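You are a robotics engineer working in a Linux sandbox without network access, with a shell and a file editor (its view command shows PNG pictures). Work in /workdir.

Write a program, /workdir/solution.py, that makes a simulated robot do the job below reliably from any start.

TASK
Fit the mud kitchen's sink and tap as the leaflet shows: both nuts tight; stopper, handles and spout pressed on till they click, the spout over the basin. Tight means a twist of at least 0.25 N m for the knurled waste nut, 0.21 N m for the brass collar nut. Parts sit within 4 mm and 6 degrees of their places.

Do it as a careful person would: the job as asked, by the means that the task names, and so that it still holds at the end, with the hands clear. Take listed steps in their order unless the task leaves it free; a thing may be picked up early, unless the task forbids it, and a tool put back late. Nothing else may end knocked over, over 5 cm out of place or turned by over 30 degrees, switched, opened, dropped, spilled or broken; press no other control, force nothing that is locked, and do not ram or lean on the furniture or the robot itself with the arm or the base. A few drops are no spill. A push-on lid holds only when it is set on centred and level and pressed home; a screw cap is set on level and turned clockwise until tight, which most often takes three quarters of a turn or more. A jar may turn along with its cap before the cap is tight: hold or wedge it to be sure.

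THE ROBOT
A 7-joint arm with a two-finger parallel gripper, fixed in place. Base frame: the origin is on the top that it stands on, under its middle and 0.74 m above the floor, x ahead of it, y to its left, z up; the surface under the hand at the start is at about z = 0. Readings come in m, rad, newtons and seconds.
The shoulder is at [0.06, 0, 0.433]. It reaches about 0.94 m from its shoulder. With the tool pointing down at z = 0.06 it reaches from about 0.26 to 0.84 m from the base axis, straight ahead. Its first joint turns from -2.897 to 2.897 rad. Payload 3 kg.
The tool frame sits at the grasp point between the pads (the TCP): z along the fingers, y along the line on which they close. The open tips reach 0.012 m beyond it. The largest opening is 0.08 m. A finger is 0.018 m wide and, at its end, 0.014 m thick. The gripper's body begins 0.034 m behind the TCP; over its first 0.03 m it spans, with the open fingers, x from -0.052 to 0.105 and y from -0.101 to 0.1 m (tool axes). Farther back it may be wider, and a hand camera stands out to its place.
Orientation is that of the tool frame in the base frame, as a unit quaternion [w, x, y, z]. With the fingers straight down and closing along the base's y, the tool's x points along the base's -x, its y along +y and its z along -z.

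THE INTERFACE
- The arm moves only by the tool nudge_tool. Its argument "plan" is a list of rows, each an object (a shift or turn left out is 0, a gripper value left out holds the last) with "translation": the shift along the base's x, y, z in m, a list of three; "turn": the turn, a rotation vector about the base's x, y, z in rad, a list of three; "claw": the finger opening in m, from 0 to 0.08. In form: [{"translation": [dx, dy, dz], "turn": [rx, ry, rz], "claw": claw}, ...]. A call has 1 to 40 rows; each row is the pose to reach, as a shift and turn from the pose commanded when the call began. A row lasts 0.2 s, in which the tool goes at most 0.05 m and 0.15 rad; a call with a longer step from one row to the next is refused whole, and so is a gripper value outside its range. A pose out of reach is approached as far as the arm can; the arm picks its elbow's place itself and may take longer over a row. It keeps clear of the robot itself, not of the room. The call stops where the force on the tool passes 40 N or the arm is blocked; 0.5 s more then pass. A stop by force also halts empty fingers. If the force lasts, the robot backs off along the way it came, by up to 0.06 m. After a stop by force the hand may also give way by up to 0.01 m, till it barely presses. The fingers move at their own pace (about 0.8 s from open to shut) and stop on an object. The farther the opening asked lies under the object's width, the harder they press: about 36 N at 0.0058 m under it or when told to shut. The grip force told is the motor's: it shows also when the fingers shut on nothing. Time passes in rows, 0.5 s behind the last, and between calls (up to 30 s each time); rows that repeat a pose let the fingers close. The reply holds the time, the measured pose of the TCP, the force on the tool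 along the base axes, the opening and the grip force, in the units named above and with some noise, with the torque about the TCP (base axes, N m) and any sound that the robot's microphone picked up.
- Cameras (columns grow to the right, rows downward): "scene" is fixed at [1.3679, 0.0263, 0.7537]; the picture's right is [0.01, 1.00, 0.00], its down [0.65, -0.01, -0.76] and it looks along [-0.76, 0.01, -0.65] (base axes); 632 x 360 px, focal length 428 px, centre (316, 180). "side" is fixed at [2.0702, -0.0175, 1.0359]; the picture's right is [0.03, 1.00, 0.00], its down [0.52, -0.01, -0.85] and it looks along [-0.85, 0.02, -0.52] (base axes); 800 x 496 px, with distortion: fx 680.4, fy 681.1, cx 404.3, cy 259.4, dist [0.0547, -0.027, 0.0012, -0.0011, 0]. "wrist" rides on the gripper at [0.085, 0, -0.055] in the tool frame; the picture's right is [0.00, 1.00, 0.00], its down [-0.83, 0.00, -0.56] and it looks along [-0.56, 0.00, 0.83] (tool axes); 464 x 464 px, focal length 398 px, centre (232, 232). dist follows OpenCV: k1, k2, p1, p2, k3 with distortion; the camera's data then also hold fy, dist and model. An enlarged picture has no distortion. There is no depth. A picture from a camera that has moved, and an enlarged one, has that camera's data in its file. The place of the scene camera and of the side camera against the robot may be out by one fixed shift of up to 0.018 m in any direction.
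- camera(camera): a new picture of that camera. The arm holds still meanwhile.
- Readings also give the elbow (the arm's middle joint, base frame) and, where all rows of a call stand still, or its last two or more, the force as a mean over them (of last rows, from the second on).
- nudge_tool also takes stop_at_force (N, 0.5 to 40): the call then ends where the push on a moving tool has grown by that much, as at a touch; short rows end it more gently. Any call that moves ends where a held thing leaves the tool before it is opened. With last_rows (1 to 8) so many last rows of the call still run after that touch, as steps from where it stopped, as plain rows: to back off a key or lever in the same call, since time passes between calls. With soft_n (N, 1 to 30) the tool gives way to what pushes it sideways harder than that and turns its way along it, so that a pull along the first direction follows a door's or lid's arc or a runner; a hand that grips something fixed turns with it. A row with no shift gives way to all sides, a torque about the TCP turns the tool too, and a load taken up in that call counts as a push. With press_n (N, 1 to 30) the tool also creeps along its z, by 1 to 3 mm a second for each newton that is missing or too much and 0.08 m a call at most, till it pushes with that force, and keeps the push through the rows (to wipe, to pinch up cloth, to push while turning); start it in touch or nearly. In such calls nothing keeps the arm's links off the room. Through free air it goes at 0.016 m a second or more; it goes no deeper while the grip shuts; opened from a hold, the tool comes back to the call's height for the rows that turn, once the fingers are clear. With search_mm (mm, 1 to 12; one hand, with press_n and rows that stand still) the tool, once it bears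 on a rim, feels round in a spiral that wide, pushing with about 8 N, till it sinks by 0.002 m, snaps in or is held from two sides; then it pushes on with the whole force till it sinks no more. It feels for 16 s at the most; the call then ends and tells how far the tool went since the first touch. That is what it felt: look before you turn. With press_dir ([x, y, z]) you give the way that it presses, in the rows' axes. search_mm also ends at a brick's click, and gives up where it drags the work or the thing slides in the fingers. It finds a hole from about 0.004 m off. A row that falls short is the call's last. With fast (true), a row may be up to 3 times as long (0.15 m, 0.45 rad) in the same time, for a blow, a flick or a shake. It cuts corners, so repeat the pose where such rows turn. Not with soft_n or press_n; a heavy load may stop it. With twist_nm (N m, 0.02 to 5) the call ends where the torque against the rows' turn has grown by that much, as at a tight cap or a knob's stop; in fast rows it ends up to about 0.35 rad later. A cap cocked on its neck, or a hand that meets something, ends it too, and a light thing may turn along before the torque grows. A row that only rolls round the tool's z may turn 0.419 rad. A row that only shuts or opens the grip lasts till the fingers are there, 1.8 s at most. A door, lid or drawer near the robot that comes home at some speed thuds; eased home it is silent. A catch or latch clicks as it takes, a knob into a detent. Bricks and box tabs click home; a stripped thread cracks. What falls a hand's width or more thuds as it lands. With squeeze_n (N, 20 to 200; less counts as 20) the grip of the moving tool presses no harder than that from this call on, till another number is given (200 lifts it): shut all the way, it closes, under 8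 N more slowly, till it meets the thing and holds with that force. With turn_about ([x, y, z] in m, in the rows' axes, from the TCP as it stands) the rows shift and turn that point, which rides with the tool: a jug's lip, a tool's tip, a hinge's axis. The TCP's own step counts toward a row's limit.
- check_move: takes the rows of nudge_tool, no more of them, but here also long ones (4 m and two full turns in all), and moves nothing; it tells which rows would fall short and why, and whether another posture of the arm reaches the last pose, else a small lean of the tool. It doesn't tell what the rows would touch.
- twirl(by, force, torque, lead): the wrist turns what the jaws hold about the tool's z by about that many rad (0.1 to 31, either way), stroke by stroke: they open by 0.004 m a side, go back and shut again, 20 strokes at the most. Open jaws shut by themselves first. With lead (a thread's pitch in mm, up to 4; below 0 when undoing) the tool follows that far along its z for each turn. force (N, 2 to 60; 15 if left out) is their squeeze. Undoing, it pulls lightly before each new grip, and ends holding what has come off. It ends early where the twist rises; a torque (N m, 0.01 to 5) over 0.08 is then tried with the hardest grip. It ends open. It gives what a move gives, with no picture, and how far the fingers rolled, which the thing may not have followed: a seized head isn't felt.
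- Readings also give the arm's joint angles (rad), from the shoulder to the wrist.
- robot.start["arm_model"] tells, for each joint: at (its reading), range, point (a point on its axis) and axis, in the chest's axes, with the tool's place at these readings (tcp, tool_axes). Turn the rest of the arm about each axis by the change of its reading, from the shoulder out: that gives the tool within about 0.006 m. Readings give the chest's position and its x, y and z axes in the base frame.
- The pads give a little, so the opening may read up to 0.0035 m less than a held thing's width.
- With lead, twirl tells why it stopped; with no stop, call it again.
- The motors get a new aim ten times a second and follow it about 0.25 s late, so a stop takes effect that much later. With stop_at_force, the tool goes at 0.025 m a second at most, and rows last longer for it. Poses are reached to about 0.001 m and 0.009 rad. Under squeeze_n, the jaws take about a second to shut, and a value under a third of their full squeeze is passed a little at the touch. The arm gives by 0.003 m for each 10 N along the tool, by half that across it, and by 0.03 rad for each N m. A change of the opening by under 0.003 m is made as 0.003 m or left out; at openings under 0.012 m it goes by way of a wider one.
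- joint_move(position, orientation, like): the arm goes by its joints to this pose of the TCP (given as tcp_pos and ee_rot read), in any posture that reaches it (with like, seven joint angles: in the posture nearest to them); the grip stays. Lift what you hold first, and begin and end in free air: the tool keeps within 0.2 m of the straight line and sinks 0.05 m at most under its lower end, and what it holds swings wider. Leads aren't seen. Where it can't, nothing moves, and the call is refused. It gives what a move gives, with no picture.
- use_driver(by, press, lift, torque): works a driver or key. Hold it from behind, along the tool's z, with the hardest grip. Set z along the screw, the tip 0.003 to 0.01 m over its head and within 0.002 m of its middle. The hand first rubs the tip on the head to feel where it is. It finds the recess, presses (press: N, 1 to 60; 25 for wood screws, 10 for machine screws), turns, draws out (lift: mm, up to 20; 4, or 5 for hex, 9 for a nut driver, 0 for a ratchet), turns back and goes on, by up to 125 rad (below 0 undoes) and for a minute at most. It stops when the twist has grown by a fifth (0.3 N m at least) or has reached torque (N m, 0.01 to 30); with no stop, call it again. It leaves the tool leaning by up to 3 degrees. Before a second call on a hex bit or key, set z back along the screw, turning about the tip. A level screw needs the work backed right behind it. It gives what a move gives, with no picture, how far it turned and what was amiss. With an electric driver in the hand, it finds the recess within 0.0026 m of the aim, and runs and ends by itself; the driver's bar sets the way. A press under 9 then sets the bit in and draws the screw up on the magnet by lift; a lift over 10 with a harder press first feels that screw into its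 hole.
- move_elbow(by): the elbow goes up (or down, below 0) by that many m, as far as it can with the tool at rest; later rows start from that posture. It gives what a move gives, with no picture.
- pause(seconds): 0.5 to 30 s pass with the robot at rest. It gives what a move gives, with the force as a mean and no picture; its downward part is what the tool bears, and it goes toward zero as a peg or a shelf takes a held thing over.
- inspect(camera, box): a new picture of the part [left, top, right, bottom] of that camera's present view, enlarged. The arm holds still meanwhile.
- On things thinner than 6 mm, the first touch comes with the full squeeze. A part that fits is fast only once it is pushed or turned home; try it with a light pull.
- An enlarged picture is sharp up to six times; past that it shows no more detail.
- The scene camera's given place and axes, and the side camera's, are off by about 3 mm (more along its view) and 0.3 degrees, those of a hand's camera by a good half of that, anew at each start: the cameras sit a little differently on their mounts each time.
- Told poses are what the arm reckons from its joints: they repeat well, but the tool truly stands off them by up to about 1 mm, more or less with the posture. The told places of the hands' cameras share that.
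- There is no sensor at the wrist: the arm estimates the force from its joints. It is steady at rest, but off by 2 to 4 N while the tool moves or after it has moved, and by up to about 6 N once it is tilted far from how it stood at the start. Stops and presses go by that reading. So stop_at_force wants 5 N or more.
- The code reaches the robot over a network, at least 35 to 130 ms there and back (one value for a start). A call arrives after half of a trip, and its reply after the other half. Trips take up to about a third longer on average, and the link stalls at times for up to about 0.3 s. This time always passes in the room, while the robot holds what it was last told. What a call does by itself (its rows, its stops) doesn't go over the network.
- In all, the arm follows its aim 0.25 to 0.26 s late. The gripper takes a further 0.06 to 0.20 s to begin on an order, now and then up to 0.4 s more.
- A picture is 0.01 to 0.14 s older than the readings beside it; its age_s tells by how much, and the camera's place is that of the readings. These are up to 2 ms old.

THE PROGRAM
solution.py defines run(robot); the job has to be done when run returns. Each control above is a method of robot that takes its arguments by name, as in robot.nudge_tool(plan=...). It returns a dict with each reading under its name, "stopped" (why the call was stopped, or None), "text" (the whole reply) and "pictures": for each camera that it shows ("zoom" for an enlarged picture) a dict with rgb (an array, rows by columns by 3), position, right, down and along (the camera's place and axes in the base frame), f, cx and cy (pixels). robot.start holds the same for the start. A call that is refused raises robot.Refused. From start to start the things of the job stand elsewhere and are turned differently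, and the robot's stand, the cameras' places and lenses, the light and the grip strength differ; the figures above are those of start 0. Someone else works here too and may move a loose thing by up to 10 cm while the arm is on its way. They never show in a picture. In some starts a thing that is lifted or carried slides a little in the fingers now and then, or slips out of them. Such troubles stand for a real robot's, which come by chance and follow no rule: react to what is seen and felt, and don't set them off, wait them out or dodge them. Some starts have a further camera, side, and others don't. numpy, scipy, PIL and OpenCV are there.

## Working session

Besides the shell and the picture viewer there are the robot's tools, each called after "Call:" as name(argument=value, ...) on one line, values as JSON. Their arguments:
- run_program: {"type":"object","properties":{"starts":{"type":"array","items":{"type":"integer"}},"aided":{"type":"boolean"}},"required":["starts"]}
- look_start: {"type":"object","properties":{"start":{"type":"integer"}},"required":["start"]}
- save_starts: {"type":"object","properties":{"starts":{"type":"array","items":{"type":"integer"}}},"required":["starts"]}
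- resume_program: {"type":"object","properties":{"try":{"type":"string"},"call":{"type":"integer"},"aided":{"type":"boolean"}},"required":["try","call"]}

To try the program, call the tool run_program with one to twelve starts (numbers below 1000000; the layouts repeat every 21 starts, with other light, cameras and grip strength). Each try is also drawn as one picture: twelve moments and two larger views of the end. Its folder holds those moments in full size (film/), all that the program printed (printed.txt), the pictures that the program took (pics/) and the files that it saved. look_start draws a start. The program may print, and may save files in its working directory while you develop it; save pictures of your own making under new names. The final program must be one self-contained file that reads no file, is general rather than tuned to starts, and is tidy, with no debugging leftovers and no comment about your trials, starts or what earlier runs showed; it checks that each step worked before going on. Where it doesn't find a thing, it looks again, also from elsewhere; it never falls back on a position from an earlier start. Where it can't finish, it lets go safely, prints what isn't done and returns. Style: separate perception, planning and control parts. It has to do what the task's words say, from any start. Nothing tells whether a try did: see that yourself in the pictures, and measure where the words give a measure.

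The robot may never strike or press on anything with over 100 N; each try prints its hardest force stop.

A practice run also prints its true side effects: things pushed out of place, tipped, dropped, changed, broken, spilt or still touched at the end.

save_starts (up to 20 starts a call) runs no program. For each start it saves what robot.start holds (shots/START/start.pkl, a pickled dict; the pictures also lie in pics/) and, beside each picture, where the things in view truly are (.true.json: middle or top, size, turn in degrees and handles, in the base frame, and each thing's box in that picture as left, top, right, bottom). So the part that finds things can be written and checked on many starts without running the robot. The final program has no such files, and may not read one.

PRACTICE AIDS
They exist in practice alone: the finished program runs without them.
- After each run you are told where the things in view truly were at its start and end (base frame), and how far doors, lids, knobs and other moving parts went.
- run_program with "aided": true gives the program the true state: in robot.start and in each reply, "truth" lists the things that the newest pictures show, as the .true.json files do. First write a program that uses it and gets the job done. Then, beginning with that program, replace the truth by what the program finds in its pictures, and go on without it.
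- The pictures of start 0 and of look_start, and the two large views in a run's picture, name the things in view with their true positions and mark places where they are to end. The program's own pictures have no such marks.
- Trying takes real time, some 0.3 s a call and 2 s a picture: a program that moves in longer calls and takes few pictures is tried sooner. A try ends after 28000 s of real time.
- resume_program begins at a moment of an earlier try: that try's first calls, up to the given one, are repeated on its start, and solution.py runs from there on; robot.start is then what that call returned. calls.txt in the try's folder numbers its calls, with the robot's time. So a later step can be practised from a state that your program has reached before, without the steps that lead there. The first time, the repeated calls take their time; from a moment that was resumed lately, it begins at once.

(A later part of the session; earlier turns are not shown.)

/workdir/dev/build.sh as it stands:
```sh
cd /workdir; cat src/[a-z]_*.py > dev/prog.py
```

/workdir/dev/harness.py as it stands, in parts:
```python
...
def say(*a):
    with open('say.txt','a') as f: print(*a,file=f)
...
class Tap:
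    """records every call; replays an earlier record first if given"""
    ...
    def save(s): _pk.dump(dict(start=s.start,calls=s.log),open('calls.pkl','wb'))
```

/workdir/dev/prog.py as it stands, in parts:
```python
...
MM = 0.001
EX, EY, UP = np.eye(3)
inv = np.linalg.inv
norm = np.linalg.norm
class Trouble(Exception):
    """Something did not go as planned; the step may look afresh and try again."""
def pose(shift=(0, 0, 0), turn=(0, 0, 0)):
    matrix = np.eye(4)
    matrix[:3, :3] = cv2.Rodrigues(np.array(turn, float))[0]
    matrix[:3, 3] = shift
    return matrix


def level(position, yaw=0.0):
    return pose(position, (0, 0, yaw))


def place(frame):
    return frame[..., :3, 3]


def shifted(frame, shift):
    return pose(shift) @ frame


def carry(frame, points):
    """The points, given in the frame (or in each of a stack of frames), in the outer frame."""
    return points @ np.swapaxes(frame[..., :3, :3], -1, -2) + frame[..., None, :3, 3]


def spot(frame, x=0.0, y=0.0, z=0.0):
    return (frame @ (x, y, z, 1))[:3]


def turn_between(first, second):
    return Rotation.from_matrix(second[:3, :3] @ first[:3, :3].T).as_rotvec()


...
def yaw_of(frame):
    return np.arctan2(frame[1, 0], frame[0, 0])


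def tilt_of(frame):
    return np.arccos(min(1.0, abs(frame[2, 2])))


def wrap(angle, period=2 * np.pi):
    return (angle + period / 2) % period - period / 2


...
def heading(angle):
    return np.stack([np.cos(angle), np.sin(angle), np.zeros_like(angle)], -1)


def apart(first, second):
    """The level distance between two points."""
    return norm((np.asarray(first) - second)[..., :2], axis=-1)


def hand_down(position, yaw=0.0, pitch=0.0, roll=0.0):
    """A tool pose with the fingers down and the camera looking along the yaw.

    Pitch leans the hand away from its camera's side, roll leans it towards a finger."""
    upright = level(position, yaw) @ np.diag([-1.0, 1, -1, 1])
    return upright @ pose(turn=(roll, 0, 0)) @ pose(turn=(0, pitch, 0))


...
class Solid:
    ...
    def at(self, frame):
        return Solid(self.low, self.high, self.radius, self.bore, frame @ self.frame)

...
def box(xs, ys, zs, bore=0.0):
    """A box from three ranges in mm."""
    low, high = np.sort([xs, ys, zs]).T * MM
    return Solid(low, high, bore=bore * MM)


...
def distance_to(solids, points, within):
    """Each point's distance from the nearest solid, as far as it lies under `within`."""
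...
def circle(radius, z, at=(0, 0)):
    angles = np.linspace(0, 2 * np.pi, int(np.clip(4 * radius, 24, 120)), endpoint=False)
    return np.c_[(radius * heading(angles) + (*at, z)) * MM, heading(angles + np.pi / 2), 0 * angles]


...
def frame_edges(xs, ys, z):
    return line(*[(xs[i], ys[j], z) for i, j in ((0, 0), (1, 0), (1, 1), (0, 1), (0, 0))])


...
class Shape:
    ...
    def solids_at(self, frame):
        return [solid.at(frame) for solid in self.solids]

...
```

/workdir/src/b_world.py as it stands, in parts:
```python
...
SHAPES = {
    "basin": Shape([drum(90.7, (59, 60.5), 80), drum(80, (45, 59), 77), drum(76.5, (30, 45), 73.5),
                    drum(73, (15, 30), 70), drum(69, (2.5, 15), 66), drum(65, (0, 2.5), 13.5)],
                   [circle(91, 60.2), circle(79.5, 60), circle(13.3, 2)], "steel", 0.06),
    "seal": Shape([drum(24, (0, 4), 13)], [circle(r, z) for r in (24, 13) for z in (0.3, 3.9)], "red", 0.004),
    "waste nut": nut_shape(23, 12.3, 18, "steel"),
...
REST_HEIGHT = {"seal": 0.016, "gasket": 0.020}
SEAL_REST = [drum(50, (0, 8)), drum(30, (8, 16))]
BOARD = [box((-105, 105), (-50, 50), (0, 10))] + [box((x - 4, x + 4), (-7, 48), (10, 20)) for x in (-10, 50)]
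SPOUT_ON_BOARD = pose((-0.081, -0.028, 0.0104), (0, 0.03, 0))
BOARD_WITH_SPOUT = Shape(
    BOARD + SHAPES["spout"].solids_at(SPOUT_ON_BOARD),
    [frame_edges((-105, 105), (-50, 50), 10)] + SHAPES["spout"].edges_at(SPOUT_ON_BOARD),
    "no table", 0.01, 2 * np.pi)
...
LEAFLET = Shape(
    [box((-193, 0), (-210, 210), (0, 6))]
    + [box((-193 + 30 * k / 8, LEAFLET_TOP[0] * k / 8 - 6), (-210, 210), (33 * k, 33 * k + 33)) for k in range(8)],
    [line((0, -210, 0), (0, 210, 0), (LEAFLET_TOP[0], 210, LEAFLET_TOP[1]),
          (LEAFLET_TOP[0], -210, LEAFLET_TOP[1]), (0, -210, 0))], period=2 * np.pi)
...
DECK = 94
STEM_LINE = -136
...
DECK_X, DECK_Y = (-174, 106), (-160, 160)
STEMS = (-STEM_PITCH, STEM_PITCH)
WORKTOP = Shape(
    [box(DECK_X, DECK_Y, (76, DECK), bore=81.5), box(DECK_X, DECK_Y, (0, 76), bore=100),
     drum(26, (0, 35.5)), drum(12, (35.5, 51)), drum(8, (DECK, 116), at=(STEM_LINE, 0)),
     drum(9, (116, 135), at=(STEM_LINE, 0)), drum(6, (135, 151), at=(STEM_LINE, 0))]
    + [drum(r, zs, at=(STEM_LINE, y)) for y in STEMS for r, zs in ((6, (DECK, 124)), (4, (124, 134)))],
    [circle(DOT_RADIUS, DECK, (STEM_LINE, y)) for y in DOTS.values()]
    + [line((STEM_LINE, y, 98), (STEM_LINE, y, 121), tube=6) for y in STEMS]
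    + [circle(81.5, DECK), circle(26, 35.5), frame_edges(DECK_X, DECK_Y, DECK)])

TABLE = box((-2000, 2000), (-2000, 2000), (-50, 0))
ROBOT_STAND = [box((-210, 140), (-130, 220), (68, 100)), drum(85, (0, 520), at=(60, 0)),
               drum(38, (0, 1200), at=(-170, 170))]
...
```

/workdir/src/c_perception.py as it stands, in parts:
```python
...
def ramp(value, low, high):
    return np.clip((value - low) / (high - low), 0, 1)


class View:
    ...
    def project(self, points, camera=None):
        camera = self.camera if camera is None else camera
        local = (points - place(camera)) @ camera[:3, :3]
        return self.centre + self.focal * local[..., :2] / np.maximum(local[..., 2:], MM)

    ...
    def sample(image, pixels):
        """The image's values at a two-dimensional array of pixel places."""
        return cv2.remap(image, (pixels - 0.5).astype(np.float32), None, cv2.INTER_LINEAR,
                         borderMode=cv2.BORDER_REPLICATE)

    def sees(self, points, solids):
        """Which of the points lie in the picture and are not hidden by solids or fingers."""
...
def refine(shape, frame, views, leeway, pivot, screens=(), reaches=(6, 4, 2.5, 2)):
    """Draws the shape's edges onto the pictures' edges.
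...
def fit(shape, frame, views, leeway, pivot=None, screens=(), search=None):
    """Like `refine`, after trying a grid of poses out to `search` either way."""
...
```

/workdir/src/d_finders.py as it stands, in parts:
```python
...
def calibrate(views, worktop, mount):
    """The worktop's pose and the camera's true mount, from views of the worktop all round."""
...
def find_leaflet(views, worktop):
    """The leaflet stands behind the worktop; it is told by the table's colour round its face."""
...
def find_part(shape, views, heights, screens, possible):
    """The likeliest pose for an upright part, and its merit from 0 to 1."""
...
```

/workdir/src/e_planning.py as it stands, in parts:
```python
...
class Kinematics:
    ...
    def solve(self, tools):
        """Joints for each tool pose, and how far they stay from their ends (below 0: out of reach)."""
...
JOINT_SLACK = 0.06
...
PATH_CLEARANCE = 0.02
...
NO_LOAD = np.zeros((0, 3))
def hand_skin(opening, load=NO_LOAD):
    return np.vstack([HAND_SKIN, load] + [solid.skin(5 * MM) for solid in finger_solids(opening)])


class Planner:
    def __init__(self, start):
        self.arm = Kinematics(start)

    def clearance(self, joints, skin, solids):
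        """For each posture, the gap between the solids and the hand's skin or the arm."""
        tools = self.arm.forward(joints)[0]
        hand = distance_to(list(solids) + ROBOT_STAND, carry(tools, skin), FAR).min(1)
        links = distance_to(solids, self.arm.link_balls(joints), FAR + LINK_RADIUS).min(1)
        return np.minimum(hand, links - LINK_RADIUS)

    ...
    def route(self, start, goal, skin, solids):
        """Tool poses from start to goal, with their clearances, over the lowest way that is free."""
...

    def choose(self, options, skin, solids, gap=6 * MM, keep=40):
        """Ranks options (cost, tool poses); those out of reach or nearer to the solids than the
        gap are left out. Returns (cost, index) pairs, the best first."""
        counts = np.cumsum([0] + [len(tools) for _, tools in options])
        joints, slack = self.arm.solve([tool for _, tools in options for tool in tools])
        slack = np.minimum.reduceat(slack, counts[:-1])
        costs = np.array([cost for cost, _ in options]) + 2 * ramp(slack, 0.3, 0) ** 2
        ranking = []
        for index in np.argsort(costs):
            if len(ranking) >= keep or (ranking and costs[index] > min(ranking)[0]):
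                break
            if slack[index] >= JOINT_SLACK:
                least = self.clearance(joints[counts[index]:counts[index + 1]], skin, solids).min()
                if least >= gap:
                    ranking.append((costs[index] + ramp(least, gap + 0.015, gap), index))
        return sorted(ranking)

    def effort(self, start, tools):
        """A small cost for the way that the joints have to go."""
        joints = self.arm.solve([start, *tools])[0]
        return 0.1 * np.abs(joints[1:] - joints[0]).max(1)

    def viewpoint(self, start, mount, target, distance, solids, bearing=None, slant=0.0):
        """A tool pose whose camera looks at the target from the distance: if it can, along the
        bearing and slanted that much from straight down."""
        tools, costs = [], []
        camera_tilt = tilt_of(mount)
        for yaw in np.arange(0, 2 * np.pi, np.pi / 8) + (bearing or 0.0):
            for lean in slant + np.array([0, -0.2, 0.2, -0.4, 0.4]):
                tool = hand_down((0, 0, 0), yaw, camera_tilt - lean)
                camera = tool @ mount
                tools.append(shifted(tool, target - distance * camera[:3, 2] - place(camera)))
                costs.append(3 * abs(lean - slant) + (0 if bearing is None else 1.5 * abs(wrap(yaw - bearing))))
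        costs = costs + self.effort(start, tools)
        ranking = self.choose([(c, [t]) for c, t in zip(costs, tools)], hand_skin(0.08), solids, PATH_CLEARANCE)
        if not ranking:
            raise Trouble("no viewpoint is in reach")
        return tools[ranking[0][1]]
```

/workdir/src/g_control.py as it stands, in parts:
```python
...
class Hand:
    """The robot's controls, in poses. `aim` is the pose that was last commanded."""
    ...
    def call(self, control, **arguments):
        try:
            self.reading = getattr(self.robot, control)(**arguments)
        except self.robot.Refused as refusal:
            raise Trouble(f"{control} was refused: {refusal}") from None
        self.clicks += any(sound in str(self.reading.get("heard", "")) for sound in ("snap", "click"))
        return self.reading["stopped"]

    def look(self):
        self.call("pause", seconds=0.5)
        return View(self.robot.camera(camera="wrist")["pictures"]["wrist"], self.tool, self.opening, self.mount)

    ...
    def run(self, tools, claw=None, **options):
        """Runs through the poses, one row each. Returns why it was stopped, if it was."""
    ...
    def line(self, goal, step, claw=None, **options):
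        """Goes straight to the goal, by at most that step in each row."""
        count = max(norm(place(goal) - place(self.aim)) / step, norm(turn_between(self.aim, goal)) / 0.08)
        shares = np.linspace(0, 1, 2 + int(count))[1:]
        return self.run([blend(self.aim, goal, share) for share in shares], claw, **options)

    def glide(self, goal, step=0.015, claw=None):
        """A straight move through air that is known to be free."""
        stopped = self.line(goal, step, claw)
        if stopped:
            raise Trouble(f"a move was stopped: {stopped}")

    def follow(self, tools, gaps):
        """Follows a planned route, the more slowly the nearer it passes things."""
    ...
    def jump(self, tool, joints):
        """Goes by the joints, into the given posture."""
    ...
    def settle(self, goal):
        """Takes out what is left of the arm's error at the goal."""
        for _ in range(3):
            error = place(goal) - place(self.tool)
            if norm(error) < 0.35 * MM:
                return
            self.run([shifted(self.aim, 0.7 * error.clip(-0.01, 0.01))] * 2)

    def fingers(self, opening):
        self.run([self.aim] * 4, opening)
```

```bash
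cd /workdir; python - <<'E'
s=open('/workdir/src/b_world.py').read()
s=s.replace('''    + [circle(81.5, DECK), circle(26, 35.5), frame_edges(DECK_X, DECK_Y, DECK)])
''','''    + [line((STEM_LINE, y, 125), (STEM_LINE, y, 133), tube=4, pitch=1) for y in STEMS]
    + [line((STEM_LINE, 0, 137), (STEM_LINE, 0, 150), tube=6, pitch=1)]
    + [circle(81.5, DECK), circle(26, 35.5), circle(8.7, 51), frame_edges(DECK_X, DECK_Y, DECK)])


@dataclass
class Part:
    """Where a part belongs and how it is held, in mm. Heights are those of its foot."""
    seat: tuple               # its place at the end, in the worktop's frame
    over: float               # the top of what it goes over or into
    set_on: float             # how far down it goes without force
    grip: float               # the TCP's height above its foot
    opening: float            # of the fingers before they shut on it
    width: float              # that the fingers read when they hold it
    fixing: str = ""
    turn: float = 0.0         # of its seat against the worktop
    torque: float = 0.0       # N m, with a margin over what counts as tight


PARTS = {
    "basin": Part((0, 0, 36), DECK, 64, 46.5, 45, 5, "settle"),
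    "seal": Part((0, 0, 38.5), 51, 50, 13, 65, 46),
    "waste nut": Part((0, 0, 43), 51, 51, 21, 62, 44, "screw", torque=0.35),
    "stopper": Part((0, 0, 54.5), 61, 56, 27, 40, 14.5, "click"),
    "gasket": Part((STEM_LINE, 0, DECK), 151, 134, 11, 56, 37, "flatten", np.pi / 2),
    "bridge": Part((STEM_LINE, 0, 99), 151, 99, 23, 60, 37.5, turn=np.pi / 2),
    "collar nut": Part((STEM_LINE, 0, 119), 151, 128, 14, 50, 30.5, "screw", torque=0.3),
    "red handle": Part((STEM_LINE, STEMS[0], 122), 134, 123.5, 20, 60, 32, "click"),
    "blue handle": Part((STEM_LINE, STEMS[1], 122), 134, 123.5, 20, 60, 32, "click"),
    "spout": Part((STEM_LINE, 0, 134), 151, 136, 83, 50, 15, "click"),
}
''')
open('/workdir/src/b_world.py','w').write(s)

s=open('/workdir/src/d_finders.py').read()
s+='''

def colour_share(shape, frame, view, screens=()):
    """How well the part's top has its colour, if it stands at that pose."""
    skin = shape.skin(4 * MM)
    points = carry(frame, skin[np.abs(skin[:, 2] - shape.top) < 2.5 * MM])
    points = points[view.sees(points, shape.solids_at(frame) + list(screens))]
    return view.sample(view.colour(shape.colour), view.project(points)[None]).mean() if len(points) else 0.0


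class Scene:
    """What has been seen: the worktop, the leaflet, the wooden rests and the parts."""

    def __init__(self):
        self.worktop = None
        self.parts = {}
        self.others = {"unexplored": [box((-2000, 2000), (-2000, 2000), (0, 280))]}

    def solids(self, without=None):
        parts = [SHAPES[name].solids_at(frame) for name, frame in self.parts.items() if name != without]
        return sum([*self.others.values(), *parts], [TABLE])

    def screens(self, without=None):
        return [solid for key, solids in self.others.items() if key != "unexplored" for solid in solids] + [
            solid for name, frame in self.parts.items() if name != without for solid in SHAPES[name].solids_at(frame)]

    def set_worktop(self, frame):
        self.worktop, self.others["worktop"] = frame, WORKTOP.solids_at(frame)

    def seat(self, name, height=None):
        x, y, z = PARTS[name].seat
        return self.worktop @ level(np.array([x, y, z if height is None else height]) * MM, PARTS[name].turn)

    def offset(self, name):
        """How far the part is from its seat: sideways, upwards and by its angle."""
        frame, period = inv(self.seat(name)) @ self.parts[name], SHAPES[name].period
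        turn = abs(wrap(yaw_of(frame), period)) if period else 0
        return apart(place(frame), 0), frame[2, 3], max(tilt_of(frame), turn)

    def on_table(self, points):
        x, y, _ = np.moveaxis(carry(inv(self.worktop), points), -1, 0)
        free = distance_to(self.others["worktop"] + self.others.get("leaflet", []), points * (1, 1, 0), 0.01) > 0.008
        return free & (np.hypot(x, y) > 0.12) & (np.abs(x + 0.13) < 0.33) & (np.abs(y) < 0.65)

    def search(self, name, views):
        """Looks for a loose part all over the views, and notes where it is."""
        screens = self.others["worktop"] + self.others.get("leaflet", [])
        shape = BOARD_WITH_SPOUT if name == "spout" else SHAPES[name]
        frame, merit = find_part(shape, views, [REST_HEIGHT.get(name, 0)], screens, self.on_table)
        note("search", name, merit, frame)
        if merit < (0.45 if name == "spout" else 0.55):
            return False
        if name == "spout":
            self.others["board"] = [solid.at(frame) for solid in BOARD]
            frame = frame @ SPOUT_ON_BOARD
        if name == "seal":
            self.others["seal rest"] = [solid.at(level(place(frame) * (1, 1, 0))) for solid in SEAL_REST]
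        self.parts[name] = frame
        return True

    def confirm(self, name, views, leeway, search=None, pivot=None):
        """Looks for a part about where it was last known, and notes where it is."""
        shape, screens = SHAPES[name], self.screens(name)
        turns = (1, 1, 1, 1, 1, bool(shape.period))
        frame, support = fit(shape, self.parts[name], views, np.multiply(leeway, turns), pivot, screens,
                             None if search is None else np.multiply(search, turns))
        colour = max(colour_share(shape, frame, view, screens) for view in views)
        note("confirm", name, support, colour, frame, self.parts[name], pivot, views)
        if support < 0.4 or colour < 0.3:
            return False
        self.parts[name] = frame
        return True
'''
open('/workdir/src/d_finders.py','w').write(s)

s=open('/workdir/src/e_planning.py').read()
a=s.index('    def choose('); b=s.index('    def effort(')
s=s[:a]+'''    def choose(self, options, skin, solids, gap, accept=lambda index: True):
        """The index of the best of the options (cost, tool poses) that is in reach, clear of
        the solids by the gap and accepted; None if there is none."""
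        counts = np.cumsum([0] + [len(tools) for _, tools in options])
        joints, slack = self.arm.solve([tool for _, tools in options for tool in tools])
        slack = np.minimum.reduceat(slack, counts[:-1])
        costs = np.array([cost for cost, _ in options]) + 2 * ramp(slack, 0.3, 0) ** 2
        best, lowest = None, np.inf
        for index in np.argsort(costs):
            if slack[index] >= JOINT_SLACK and costs[index] < lowest:
                least = self.clearance(joints[counts[index]:counts[index + 1]], skin, solids).min()
                cost = costs[index] + ramp(least, gap + 0.015, gap)
                if least >= gap and cost < lowest and accept(index):
                    best, lowest = index, cost
        return best

'''+s[b:]
s=s.replace('''        ranking = self.choose([(c, [t]) for c, t in zip(costs, tools)], hand_skin(0.08), solids, PATH_CLEARANCE)
        if not ranking:
            raise Trouble("no viewpoint is in reach")
        return tools[ranking[0][1]]''','''
        def in_sight(index):
            sight = np.linspace(target, place(tools[index] @ mount), 40)[10:]
            return distance_to(screens + ROBOT_STAND, sight, 0.01).min() >= 0.01

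        best = self.choose([(c, [t]) for c, t in zip(costs, tools)], hand_skin(0.08), solids, PATH_CLEARANCE, in_sight)
        if best is None:
            raise Trouble("no viewpoint is in reach")
        return tools[best]''')
s=s.replace("def viewpoint(self, start, mount, target, distance, solids, bearing=None, slant=0.0):","def viewpoint(self, start, mount, target, distance, solids, screens, bearing=None, slant=0.0):")
s+='''
    def grip(self, start, scene, name, upright):
        """A tool pose in the part's frame that takes it where it lies and can bring it to its seat."""
        frame, opening = scene.parts[name], PARTS[name].opening * MM
        choices = [(cost, grip) for cost, grip in grips(name) if not upright or is_upright(name, grip)]
        tools = [frame @ grip for _, grip in choices]
        efforts = self.effort(start, tools)
        options = [(cost + effort, [tool, tool @ pose(-APPROACH * UP), shifted(tool, LIFT * UP)])
                   for (cost, _), effort, tool in zip(choices, efforts, tools)]
        solids = [solid for solid in scene.solids(name) if solid is not TABLE]
        best = self.choose(options, hand_skin(opening), solids, GRIP_GAP,
                           lambda index: upright or self.seat(tools[index], scene, name, choices[index][1]) is not None)
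        if best is None:
            raise Trouble(f"the {name} cannot be gripped where it lies")
        return choices[best][1]

    def seat(self, start, scene, name, grip):
        """Of the part's like poses on its seat, the one that suits the arm best; None if none does."""
        part = PARTS[name]
        turns = np.arange(0, 2 * np.pi - 0.01, SHAPES[name].period or np.pi / 8)
        seats = [scene.seat(name, part.set_on) @ level((0, 0, 0), turn) for turn in turns]
        rise = (part.over - part.set_on) * MM + HOVER
        efforts = self.effort(start, [seat @ grip for seat in seats])
        options = [(effort, [shifted(seat @ grip, height * UP) for height in (0.004, rise)])
                   for effort, seat in zip(efforts, seats)]
        best = self.choose(options, hand_skin(part.opening * MM), scene.solids(name), 0)
        return None if best is None else seats[best]
'''
s=s.replace('''class Planner:''','''GRIP_GAP = -0.5 * MM
APPROACH = 0.06           # from this far back the hand looks at a part before it takes it
LIFT = 0.04
HOVER = 0.015             # from this far over its seat a part is lined up
BASIN_WALL = 0.245        # its slope


def grips(name):
    """The ways to hold a part: a cost and the tool's pose in the part's frame."""
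    height = PARTS[name].grip * MM
    leans = (0, 0.2, -0.2, 0.4, -0.4, 0.6, -0.6, 0.8, -0.8)
    around = np.arange(0, 2 * np.pi, np.pi / 12)
    if name == "basin":
        return [(4 * abs(lean), level((0, 0, 0), turn) @ hand_down((0.0766, 0, height), -side * np.pi / 2, lean,
                                                                   side * BASIN_WALL))
                for turn in around for side in (-1, 1) for lean in leans[:5]]
    if name == "spout":
        riser = [(3 * abs(lean), hand_down((0.002, 0, height), yaw, lean * np.cos(yaw)))
                 for yaw in (0, np.pi) for lean in leans if lean >= 0]
        return riser + [(1.5 + abs(lean) + abs(roll), hand_down((0.048, 0, 0.1075), yaw, lean, roll))
                        for yaw in (0, np.pi) for lean in leans[:7] for roll in leans]
    yaws = {"gasket": (0, np.pi), "bridge": (0, np.pi)}.get(name, around[3::6] if "handle" in name else around)
    shifts = {"gasket": (0.05, -0.05, 0.062, -0.062)}.get(name, (0,))
    return [(3 * abs(lean) + 10 * abs(shift),
             hand_down((shift, 0, height + 0.012 * (np.cos(lean) - 1) + 0.0095 * abs(np.sin(lean))), yaw, lean))
            for yaw in yaws for shift in shifts for lean in leans]


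def is_upright(name, grip):
    """Whether the tool stands on the part's axis, as it must for turning or pressing it."""
    return tilt_of(grip) < 0.05 and apart(place(grip), 0) < (5 if name == "spout" else 2.5) * MM


class Planner:''')
open('/workdir/src/e_planning.py','w').write(s)
E
cat > src/h_job.py <<'E'


# ======================================================================================
# The job
# ======================================================================================

ATTEMPTS = 6
TOUCH = 7                 # the growth of the force that counts as a touch
THREAD_LEAD = 1.5
PRESSES = (12, 20, 26, 30)
SURVEY_SPOTS = ((-0.08, -0.33), (-0.2, 0.0), (-0.06, 0.3))
SPARE_SPOTS = ((0.05, -0.35), (-0.22, -0.45), (-0.2, 0.3), (0.05, 0.35), (-0.1, 0.5))


class Fitter:
    def __init__(self, robot):
        self.hand, self.planner, self.scene = Hand(robot), Planner(robot.start), Scene()
        self.held = None          # the name of the part in the fingers
        self.grip = None          # the tool's pose in that part's frame

    # ---- moving and looking ----

    def travel(self, goal):
        """Goes to the goal by a free way, and sets the elbow upright where there is room."""
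        load = carry(inv(self.grip), SHAPES[self.held].skin()) if self.held else NO_LOAD
        tools, gaps = self.planner.route(self.hand.aim, goal, hand_skin(self.hand.opening, load),
                                         self.scene.solids(self.held))
        roomy = np.flatnonzero(gaps >= 0.04)
        if len(roomy):
            self.hand.follow(tools[:roomy[-1] + 1], gaps)
            if abs(self.hand.reading["joint angles"][2]) > 0.25:
                self.hand.jump(self.hand.aim, self.planner.arm.solve([self.hand.aim])[0][0])
            tools, gaps = tools[roomy[-1] + 1:], gaps[roomy[-1] + 1:]
        if len(tools):
            self.hand.follow(tools, gaps)

    def view(self, target, distance, bearing=None, slant=0.0):
        self.travel(self.planner.viewpoint(self.hand.aim, self.hand.mount, target, distance, self.scene.solids(),
                                           self.scene.screens(), bearing, slant))
        return self.hand.look()

    def views(self, targets, distance):
        """Pictures from above of those of the targets that can be looked at."""
        for target in targets:
            try:
                yield self.view(target, distance)
            except Trouble as trouble:
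                print(f"a view is left out: {trouble}")

    def survey(self):
        """Finds the worktop, the leaflet and the parts, and calibrates the camera on the way."""
        scene, hand = self.scene, self.hand
        sweep = [radius * heading(np.radians(angle)) for radius in (0.52, 0.68)
                 for angle in (30, 0, -35, 60, -65, 95, -95)]
        worktop = next((frame for frame in map(find_worktop, self.views(sweep, 0.58)) if frame is not None), None)
        if worktop is None:
            raise Trouble("the worktop is not to be seen")
        scene.set_worktop(worktop)

        overview = list(self.views([spot(worktop, *at) for at in SURVEY_SPOTS], 0.56))
        leaflet, support = find_leaflet(overview, worktop)
        note("leaflet", support, leaflet)
        if support < 0.5:
            overview += self.views([spot(worktop, -0.25, y) for y in (-0.25, 0.25)], 0.62)
            leaflet, support = find_leaflet(overview, worktop)
        scene.others["leaflet"] = LEAFLET.solids_at(leaflet)
        scene.others["unexplored"] = [box((-2000, 2000), (-2000, 2000), (0, 135))]

        middle = spot(worktop, -0.07, 0, DECK * MM)
        around = [self.view(middle, 0.27, yaw_of(worktop) + k * np.pi / 2, 0.55) for k in range(4)]
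        worktop, hand.mount = calibrate(around + overview, worktop, hand.mount)
        note("calibrated", worktop, hand.mount)
        scene.set_worktop(worktop)

        missing = [name for name in PARTS if not scene.search(name, overview)]
        for view in self.views([spot(worktop, *at) for at in SPARE_SPOTS if missing], 0.45):
            missing = [name for name in missing if not scene.search(name, [view])]
            if not missing:
                break
        del scene.others["unexplored"]

    def search(self, name):
        """Looks for a part afresh: round where it was, then all over the table."""
        last = self.scene.parts.pop(name, None)
        near = [] if last is None else [place(last) * (1, 1, 0)]
        self.hand.fingers(0.08)
        for view in self.views(near + [spot(self.scene.worktop, *at) for at in SURVEY_SPOTS + SPARE_SPOTS], 0.42):
            if self.scene.search(name, [view]):
                return
        raise Trouble(f"the {name} is not to be seen")

    # ---- taking, carrying and letting go ----

    def take(self, name, upright=False):
        """Closes the fingers on a part, wherever it is by then."""
        scene, hand, part = self.scene, self.hand, PARTS[name]
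        for _ in range(4):
            if name not in scene.parts:
                self.search(name)
            grip = self.planner.grip(hand.aim, scene, name, upright)
            planned = scene.parts[name] @ grip
            self.travel(planned @ pose(-APPROACH * UP))
            hand.fingers(0.08)
            if not scene.confirm(name, [hand.look()], (0.008, 0.008, 0, 0, 0, 0.1)):
                self.search(name)
                continue
            tool = scene.parts[name] @ grip
            if norm(place(tool) - place(planned)) > 0.004:
                continue
            hand.glide(tool @ pose(-APPROACH * UP), claw=part.opening * MM)
            if hand.line(tool, 0.005, stop_at_force=TOUCH + 3):
                hand.glide(tool @ pose(-APPROACH * UP), 0.008)
                continue
            if not scene.confirm(name, [hand.look()], (0.003, 0.003, 0, 0, 0, 0.03)):
                hand.glide(tool @ pose(-APPROACH * UP), 0.008)
                self.search(name)
                continue
            hand.settle(scene.parts[name] @ grip)
            hand.fingers(part.width * MM if name == "seal" else 0)
            self.held, self.grip = name, inv(scene.parts[name]) @ hand.tool
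            return self.check_hold()
        raise Trouble(f"the fingers do not get at the {name}")

    def check_hold(self):
        name = self.held
        if abs(self.hand.opening / MM - PARTS[name].width) > 3:
            self.held = None
            self.hand.fingers(PARTS[name].opening * MM)
            raise Trouble(f"the {name} is not in the fingers")

    def measure_hold(self):
        """Sees how the part sits in the fingers. Returns the picture."""
        self.check_hold()
        view = self.hand.look()
        self.scene.parts[self.held] = view.tool @ inv(self.grip)
        if not self.scene.confirm(self.held, [view], (0.003, 0.001, 0.003, 0.02, 0.06, 0.02),
                                  (0.005, 0, 0.005, 0, 0.12, 0), view.tool):
            raise Trouble(f"the {self.held} is not seen in the fingers")
        self.grip = inv(self.scene.parts[self.held]) @ view.tool
        return view

    def rise(self, height, claw=None):
        self.hand.glide(shifted(self.hand.aim, height * UP), 0.008, claw)

    def let_go(self):
        """Opens the fingers and draws them back."""
        name, self.held = self.held, None
        self.scene.parts[name] = self.hand.tool @ inv(self.grip)
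        self.hand.fingers(min(PARTS[name].opening, PARTS[name].width + 30) * MM)
        self.hand.glide(self.hand.aim @ pose(-0.045 * UP), 0.008)

    def height(self):
        """Of the held part's foot over the table, in mm."""
        return (inv(self.scene.worktop) @ self.hand.tool @ inv(self.grip))[2, 3] / MM

    def set_on(self, name):
        """Carries the held part over its seat, lines it up and lowers it until it rests."""
        scene, hand, part = self.scene, self.hand, PARTS[name]
        seat = self.planner.seat(hand.aim, scene, name, self.grip)
        if seat is None:
            raise Trouble(f"the {name} cannot be brought to its seat in this grip")
        above = shifted(seat, ((part.over - part.set_on) * MM + HOVER) * UP)
        self.travel(above @ self.grip)
        for _ in range(3):
            before = above @ self.grip
            view = self.measure_hold()
            local, support = refine(WORKTOP, scene.worktop, [view], (0.001, 0.001, 0, 0, 0, 0), scene.worktop,
                                    [s for n, f in scene.parts.items() for s in SHAPES[n].solids_at(f)], (3, 2))
            note("local", support, local, scene.worktop, view)
            hand.settle(above @ self.grip)
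            if norm(place(above @ self.grip) - place(before)) < 1.5 * MM:
                break
        depth = (above[2, 3] - seat[2, 3]) + (0 if name == "seal" else 0.004)
        hand.line(shifted(hand.aim, -depth * UP), 0.004, stop_at_force=TOUCH)
        scene.parts[name] = hand.tool @ inv(self.grip)
        note("set on", name, self.height())
        if self.height() > part.set_on + 3:
            raise Trouble(f"the {name} does not go onto its seat")

    # ---- fixing ----

    def hold_upright(self, name):
        if self.held and not is_upright(name, self.grip):
            self.let_go()
        if not self.held:
            self.take(name, upright=True)

    def screw(self, name):
        part = PARTS[name]
        self.hold_upright(name)
        self.hand.press(10)
        for _ in range(6):
            stopped = self.hand.twirl(part.torque, THREAD_LEAD)
            if stopped:
                break
        height = self.height()
        note("screwed", name, height, stopped)
        self.let_go()
        if "torque asked" not in str(stopped) or height > part.seat[2] + 2.5:
            raise Trouble(f"the {name} is not tight")

    def click(self, name):
        self.hold_upright(name)
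        clicks = self.hand.clicks
        for force in PRESSES:
            self.hand.press(force)
            if self.hand.clicks > clicks:
                break
        note("clicked", name, self.height(), self.hand.clicks - clicks)
        self.rise(0.3 * MM * force)
        self.let_go()
        if self.hand.clicks == clicks:
            raise Trouble(f"the {name} has not clicked")

    def flatten(self, name):
        """Pushes the gasket down its stems: first in the middle, then on either side."""
        if self.held:
            self.let_go()
        seat = self.scene.seat(name)
        for along, yaw, opening, depth, force in ((0, np.pi / 2, 0.045, 0.119, 20), (0.034, 0, 0.004, 0.107, 25),
                                                  (-0.034, 0, 0.004, 0.107, 25)):
            tools = [seat @ hand_down((along, 0, 0.062), yaw + turn) for turn in (0, np.pi)]
            efforts = self.planner.effort(self.hand.aim, tools)
            best = self.planner.choose([(effort, [tool]) for effort, tool in zip(efforts, tools)],
                                       hand_skin(opening), self.scene.solids(name), 0)
            if best is None:
                raise Trouble("the gasket is out of reach")
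            self.travel(shifted(tools[best], 0.015 * UP))
            self.hand.fingers(opening)
            self.hand.line(shifted(self.hand.aim, (depth - self.hand.aim[2, 3]) * UP), 0.005, stop_at_force=force)
            note("flatten", self.hand.tool[2, 3])
            self.rise(0.171 - self.hand.aim[2, 3])
        self.scene.parts[name] = seat

    def settle(self, name):
        if self.held:
            self.let_go()
        self.scene.parts[name] = self.scene.seat(name)

    # ---- the steps ----

    def inspect(self, name):
        """Looks at a part on its seat."""
        self.hand.fingers(0.08)
        distance = 0.3 if name in ("basin", "gasket", "bridge", "spout") else 0.2
        view = self.view(spot(self.scene.parts[name], z=SHAPES[name].top / 2), distance, slant=0.6)
        if not self.scene.confirm(name, [view], (0.003, 0.003, 0.004, 0.05, 0.05, 0.05), (0.004, 0.004, 0.008, 0, 0, 0)):
            raise Trouble(f"the {name} is not seen on its seat")
        note("inspect", name, self.scene.offset(name))

    def install(self, name):
        part = PARTS[name]
        if not self.held:
            self.take(name)
            self.rise(LIFT)
            if name == "basin":
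                self.grip = droop(self.grip)
            self.measure_hold()
        self.set_on(name)
        if part.fixing:
            getattr(self, part.fixing)(name)
        else:
            self.let_go()
        self.inspect(name)


def droop(grip):
    side = np.sign(place(grip) @ grip[:3, 1])
    return grip @ pose(turn=(side * 0.087, 0, 0))
E
python - <<'E'
s=open('/workdir/src/g_control.py').read()
s=s.replace('''        for _ in range(3):
            error = place(goal) - place(self.tool)
            if norm(error) < 0.35 * MM:
                return
            self.run([shifted(self.aim, 0.7 * error.clip(-0.01, 0.01))] * 2)

    def fingers(self, opening):
        self.run([self.aim] * 4, opening)
''','''        self.glide(pose(place(goal) - place(self.tool)) @ np.c_[goal[:, :3], self.aim[:, 3]], 0.005)
        for _ in range(2):
            error = place(goal) - place(self.tool)
            if norm(error) < 0.35 * MM:
                return
            self.run([shifted(self.aim, 0.7 * error.clip(-0.01, 0.01))] * 2)

    def fingers(self, opening):
        if abs(opening - self.opening) > MM or opening == 0:
            self.run([self.aim] * 4, opening)

    def press(self, force):
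        """Pushes on along the fingers with that force."""
        self.run([self.aim] * 8, press_n=force)
        self.aim = self.tool

    def twirl(self, torque, lead):
        """Turns a nut down its thread. Returns why it was stopped, if it was."""
        stopped = self.call("twirl", by=25, force=15, torque=torque, lead=lead)
        self.aim = self.tool
        return stopped
''')
open('/workdir/src/g_control.py','w').write(s)
E
grep -n "press_n\|twirl\|sync" dev/m*.py dev/lib1.py | head -40
```

```text
(no output)
```

```bash
cd /workdir; grep -ln "press_n" dev/* runs/*/*.py 2>/dev/null | head; ls runs/025_start6 runs/013_start6; sed -n 1,200p dev/lib1.py | head -80; tail -20 runs/025_start6/calls.txt | cut -c1-250
```

```text
runs/014_start6/solution.py
runs/017_start6/solution.py
runs/020_start6/solution.py
runs/025_start6/solution.py
runs/013_start6:
calls.txt
film
film.png
log.pkl
pics
printed.txt
say.txt
solution.py

runs/025_start6:
calls.txt
film
film.png
log.pkl
pics
printed.txt
say.txt
solution.py
def mk(robot,n=6):
    a=Arm(robot); s=pickle.load(open(f'/workdir/shots/{n}/start.pkl','rb')); a.kin=Kin(s); a.s0=s; return a
def watch(a,P,half,cam='scene'):
    sc=a.s0['pictures'][cam]; u,v=project(sc,P); h=half*sc['f']/((np.array(P)-sc['position'])@sc['along'])
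    H,W=sc['rgb'].shape[:2]
    a.r.inspect(camera=cam,box=[int(max(0,u-h*W/H)),int(max(0,v-h)),int(min(W,u+h*W/H)),int(min(H,v+h))])
def truth(r,name):
    for t in r.get('truth',[]):
        if name in t['name']: say('   truth',t['name'],t['centre'],t['yaw'],t['tilt'],t['foot_top_z'])
def tr(a,name):
    r=a.r.camera(camera='scene'); truth(r,name)
DR=np.array([0.4324,-0.3503,0]); MID=np.array([0.2977,-0.3504,0]); Z=np.array([0,0,1.])
def unit(a): return np.array([np.cos(a),np.sin(a),0])
def where(a,name):
    for cam in ('scene','side','wrist'):
        for t in a.r.camera(camera=cam).get('truth',[]):
            if name in t['name']: return np.array([*t['centre'][:2],0]),np.radians(t['yaw'])
def thing(a,name):
    for cam in ('scene','side','wrist'):
        for t in a.r.camera(camera=cam).get('truth',[]):
            if name in t['name']: return t
def tiltR(az,th): return rv(np.cross(unit(az),Z)*np.radians(th))@down(az+np.pi/2)
def pick(a,name,yaw,ztip,opening,close=0.0,squeeze=None,off=(0,0,0),zs=0.16):
    P,_=where(a,name); R=down(yaw); first=True
    for i in range(3):
        if first: a.jm(P+off+Z*0.22,R); first=False
        a.go(P+off+Z*(ztip+0.05),R,claw=opening,verbose=False); full(a,name+' above')
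        a.go(P+off+Z*(ztip+0.012),step=0.01,hold=1,stop_at_force=8); P2,_=where(a,name)
        if np.linalg.norm(P2-P)<0.002: break
        a.go(a.p+Z*0.05,verbose=False); P=P2
    full(a,name+' pre')
    a.go(claw=close,hold=5,**({'squeeze_n':squeeze} if squeeze else {})); full(a,name+' shut')
    a.go(P+off+Z*zs,step=0.02,hold=1); full(a,name+' lift'); say(thing(a,name))
322 538.5 s nudge_tool
323 538.5 s camera
324 538.5 s camera
325 541.3 s nudge_tool
326 541.4 s camera
327 541.4 s camera
328 543.8 s nudge_tool
329 543.8 s camera
330 546.2 s nudge_tool
331 546.2 s camera
332 548.6 s nudge_tool
333 548.7 s camera
334 548.7 s camera
335 549.9 s nudge_tool
336 549.9 s camera
337 554.7 s nudge_tool
338 554.8 s check_move
339 554.8 s check_move
340 554.9 s check_move
341 554.9 s check_move
```

```bash
cd /workdir; cat >> dev/harness.py <<'E'
NOTES=[]; TAP=[None]
def _p(f): return np.round(place(f)*1e3,1)
def note(kind,*a):
    n=len(TAP[0].log) if TAP[0] else 0
    if kind=='confirm':
        name,sup,col,f,old,pivot,vs=a; R=(old if pivot is None else pivot)[:3,:3]
        NOTES.append((n,name,f,[v.camera for v in vs]))
        say('*',n,'confirm',name,'sup %.2f col %.2f'%(sup,col),_p(f),'d',np.round((place(f)-place(old))@R*1e3,1),'r',np.round(turn_between(old,f)@R,3))
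    elif kind=='search': say('*',n,'search',a[0],'%.2f'%a[1],None if a[2] is None else (_p(a[2]),round(float(np.degrees(yaw_of(a[2]))))))
    elif kind=='local': NOTES.append((n,'worktop',a[1],[a[3].camera])); say('*',n,'local %.2f'%a[0],np.round(place(inv(a[2])@a[1])*1e3,2))
    elif kind=='calibrated': say('*',n,'W',_p(a[0]),np.degrees(turn_between(np.eye(4),a[0])),'mount',_p(a[1])); NOTES.append((n,'calib',a[0],a[1]))
    elif kind=='leaflet': say('*',n,'leaflet %.2f'%a[0],_p(a[1]))
    else: say('*',n,kind,*[np.round(x,4) if isinstance(x,(float,tuple,np.ndarray)) else x for x in a])
def devrun(robot,body,replay=None,upto=0):
    import traceback,time,builtins
    tap=TAP[0]=Tap(robot,replay,upto); t=time.time()
    globals()['print']=lambda *a,**k: builtins.print(*a,**k) if k else (say('#',*a),builtins.print(*a))
    try: body(tap)
    except Exception: say(traceback.format_exc())
    finally:
        say('real time %.0f'%(time.time()-t)); tap.save(); _pk.dump(NOTES,open('notes.pkl','wb'))
E
cat > dev/r1.py <<'E'
def body(tap):
    f=Fitter(tap); f.survey()
    for name in PARTS:
        say('=====',name); f.install(name)
def run(robot): devrun(robot,body)
E
cat > dev/mk.sh <<'E'
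cd /workdir; sh dev/build.sh; cat dev/prog.py dev/harness.py dev/$1.py > solution.py; python -c "import ast;ast.parse(open('solution.py').read())"
E
sh dev/mk.sh r1
```

```text
(no output)
```

Call:
run_program(starts=[6])

```text
start 6: the program ran to its end; ended at 461 s after 228 calls; force stops 1, the hardest at 40 N; side effects: sk bridge is still touched; picture: runs/031_start6/film.png
truly, at the start (base frame, m): small steel basin middle [0.474, -0.654, 0.031], turned 86.0 degrees; red waste seal middle [0.289, -0.59, 0.018], turned 98.0 degrees; black tap gasket middle [0.292, -0.055, 0.023], turned 82.0 degrees; chrome tap bridge middle [0.396, 0.01, 0.01], turned 95.0 degrees; knurled waste nut middle [0.259, -0.696, 0.009], turned 88.0 degrees; black sink stopper middle [0.333, -0.673, 0.015], turned 124.0 degrees; brass collar nut middle [0.517, -0.129, 0.007], turned 101.0 degrees; red tap handle middle [0.483, -0.052, 0.013], turned 47.0 degrees; blue tap handle middle [0.524, 0.028, 0.013], turned 120.0 degrees; swan neck spout middle [0.252, 0.01, 0.069], turned -8.0 degrees; leaflet middle [0.065, -0.417, 0.133], turned 100.0 degrees; ribbed seal rest middle [0.289, -0.59, 0.008], turned 98.0 degrees
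truly, at the end (base frame, m): small steel basin middle [0.435, -0.349, 0.067], turned -159.0 degrees; red waste seal middle [0.434, -0.35, 0.041], turned 104.0 degrees; black tap gasket middle [0.299, -0.351, 0.123], turned 90.0 degrees; chrome tap bridge middle [0.298, -0.35, 0.135], turned 90.0 degrees; knurled waste nut middle [0.434, -0.35, 0.052], turned 90.0 degrees; black sink stopper middle [0.434, -0.35, 0.069], turned -168.0 degrees; brass collar nut middle [0.517, -0.129, 0.007], turned 101.0 degrees; red tap handle middle [0.483, -0.052, 0.013], turned 47.0 degrees; blue tap handle middle [0.524, 0.028, 0.013], turned 120.0 degrees; swan neck spout middle [0.252, 0.011, 0.069], turned -8.0 degrees; leaflet middle [0.065, -0.417, 0.133], turned 100.0 degrees; ribbed seal rest middle [0.289, -0.59, 0.008], turned 98.0 degrees; tap parts board middle [0.274, -0.032, 0.015], turned 82.0 degrees
```

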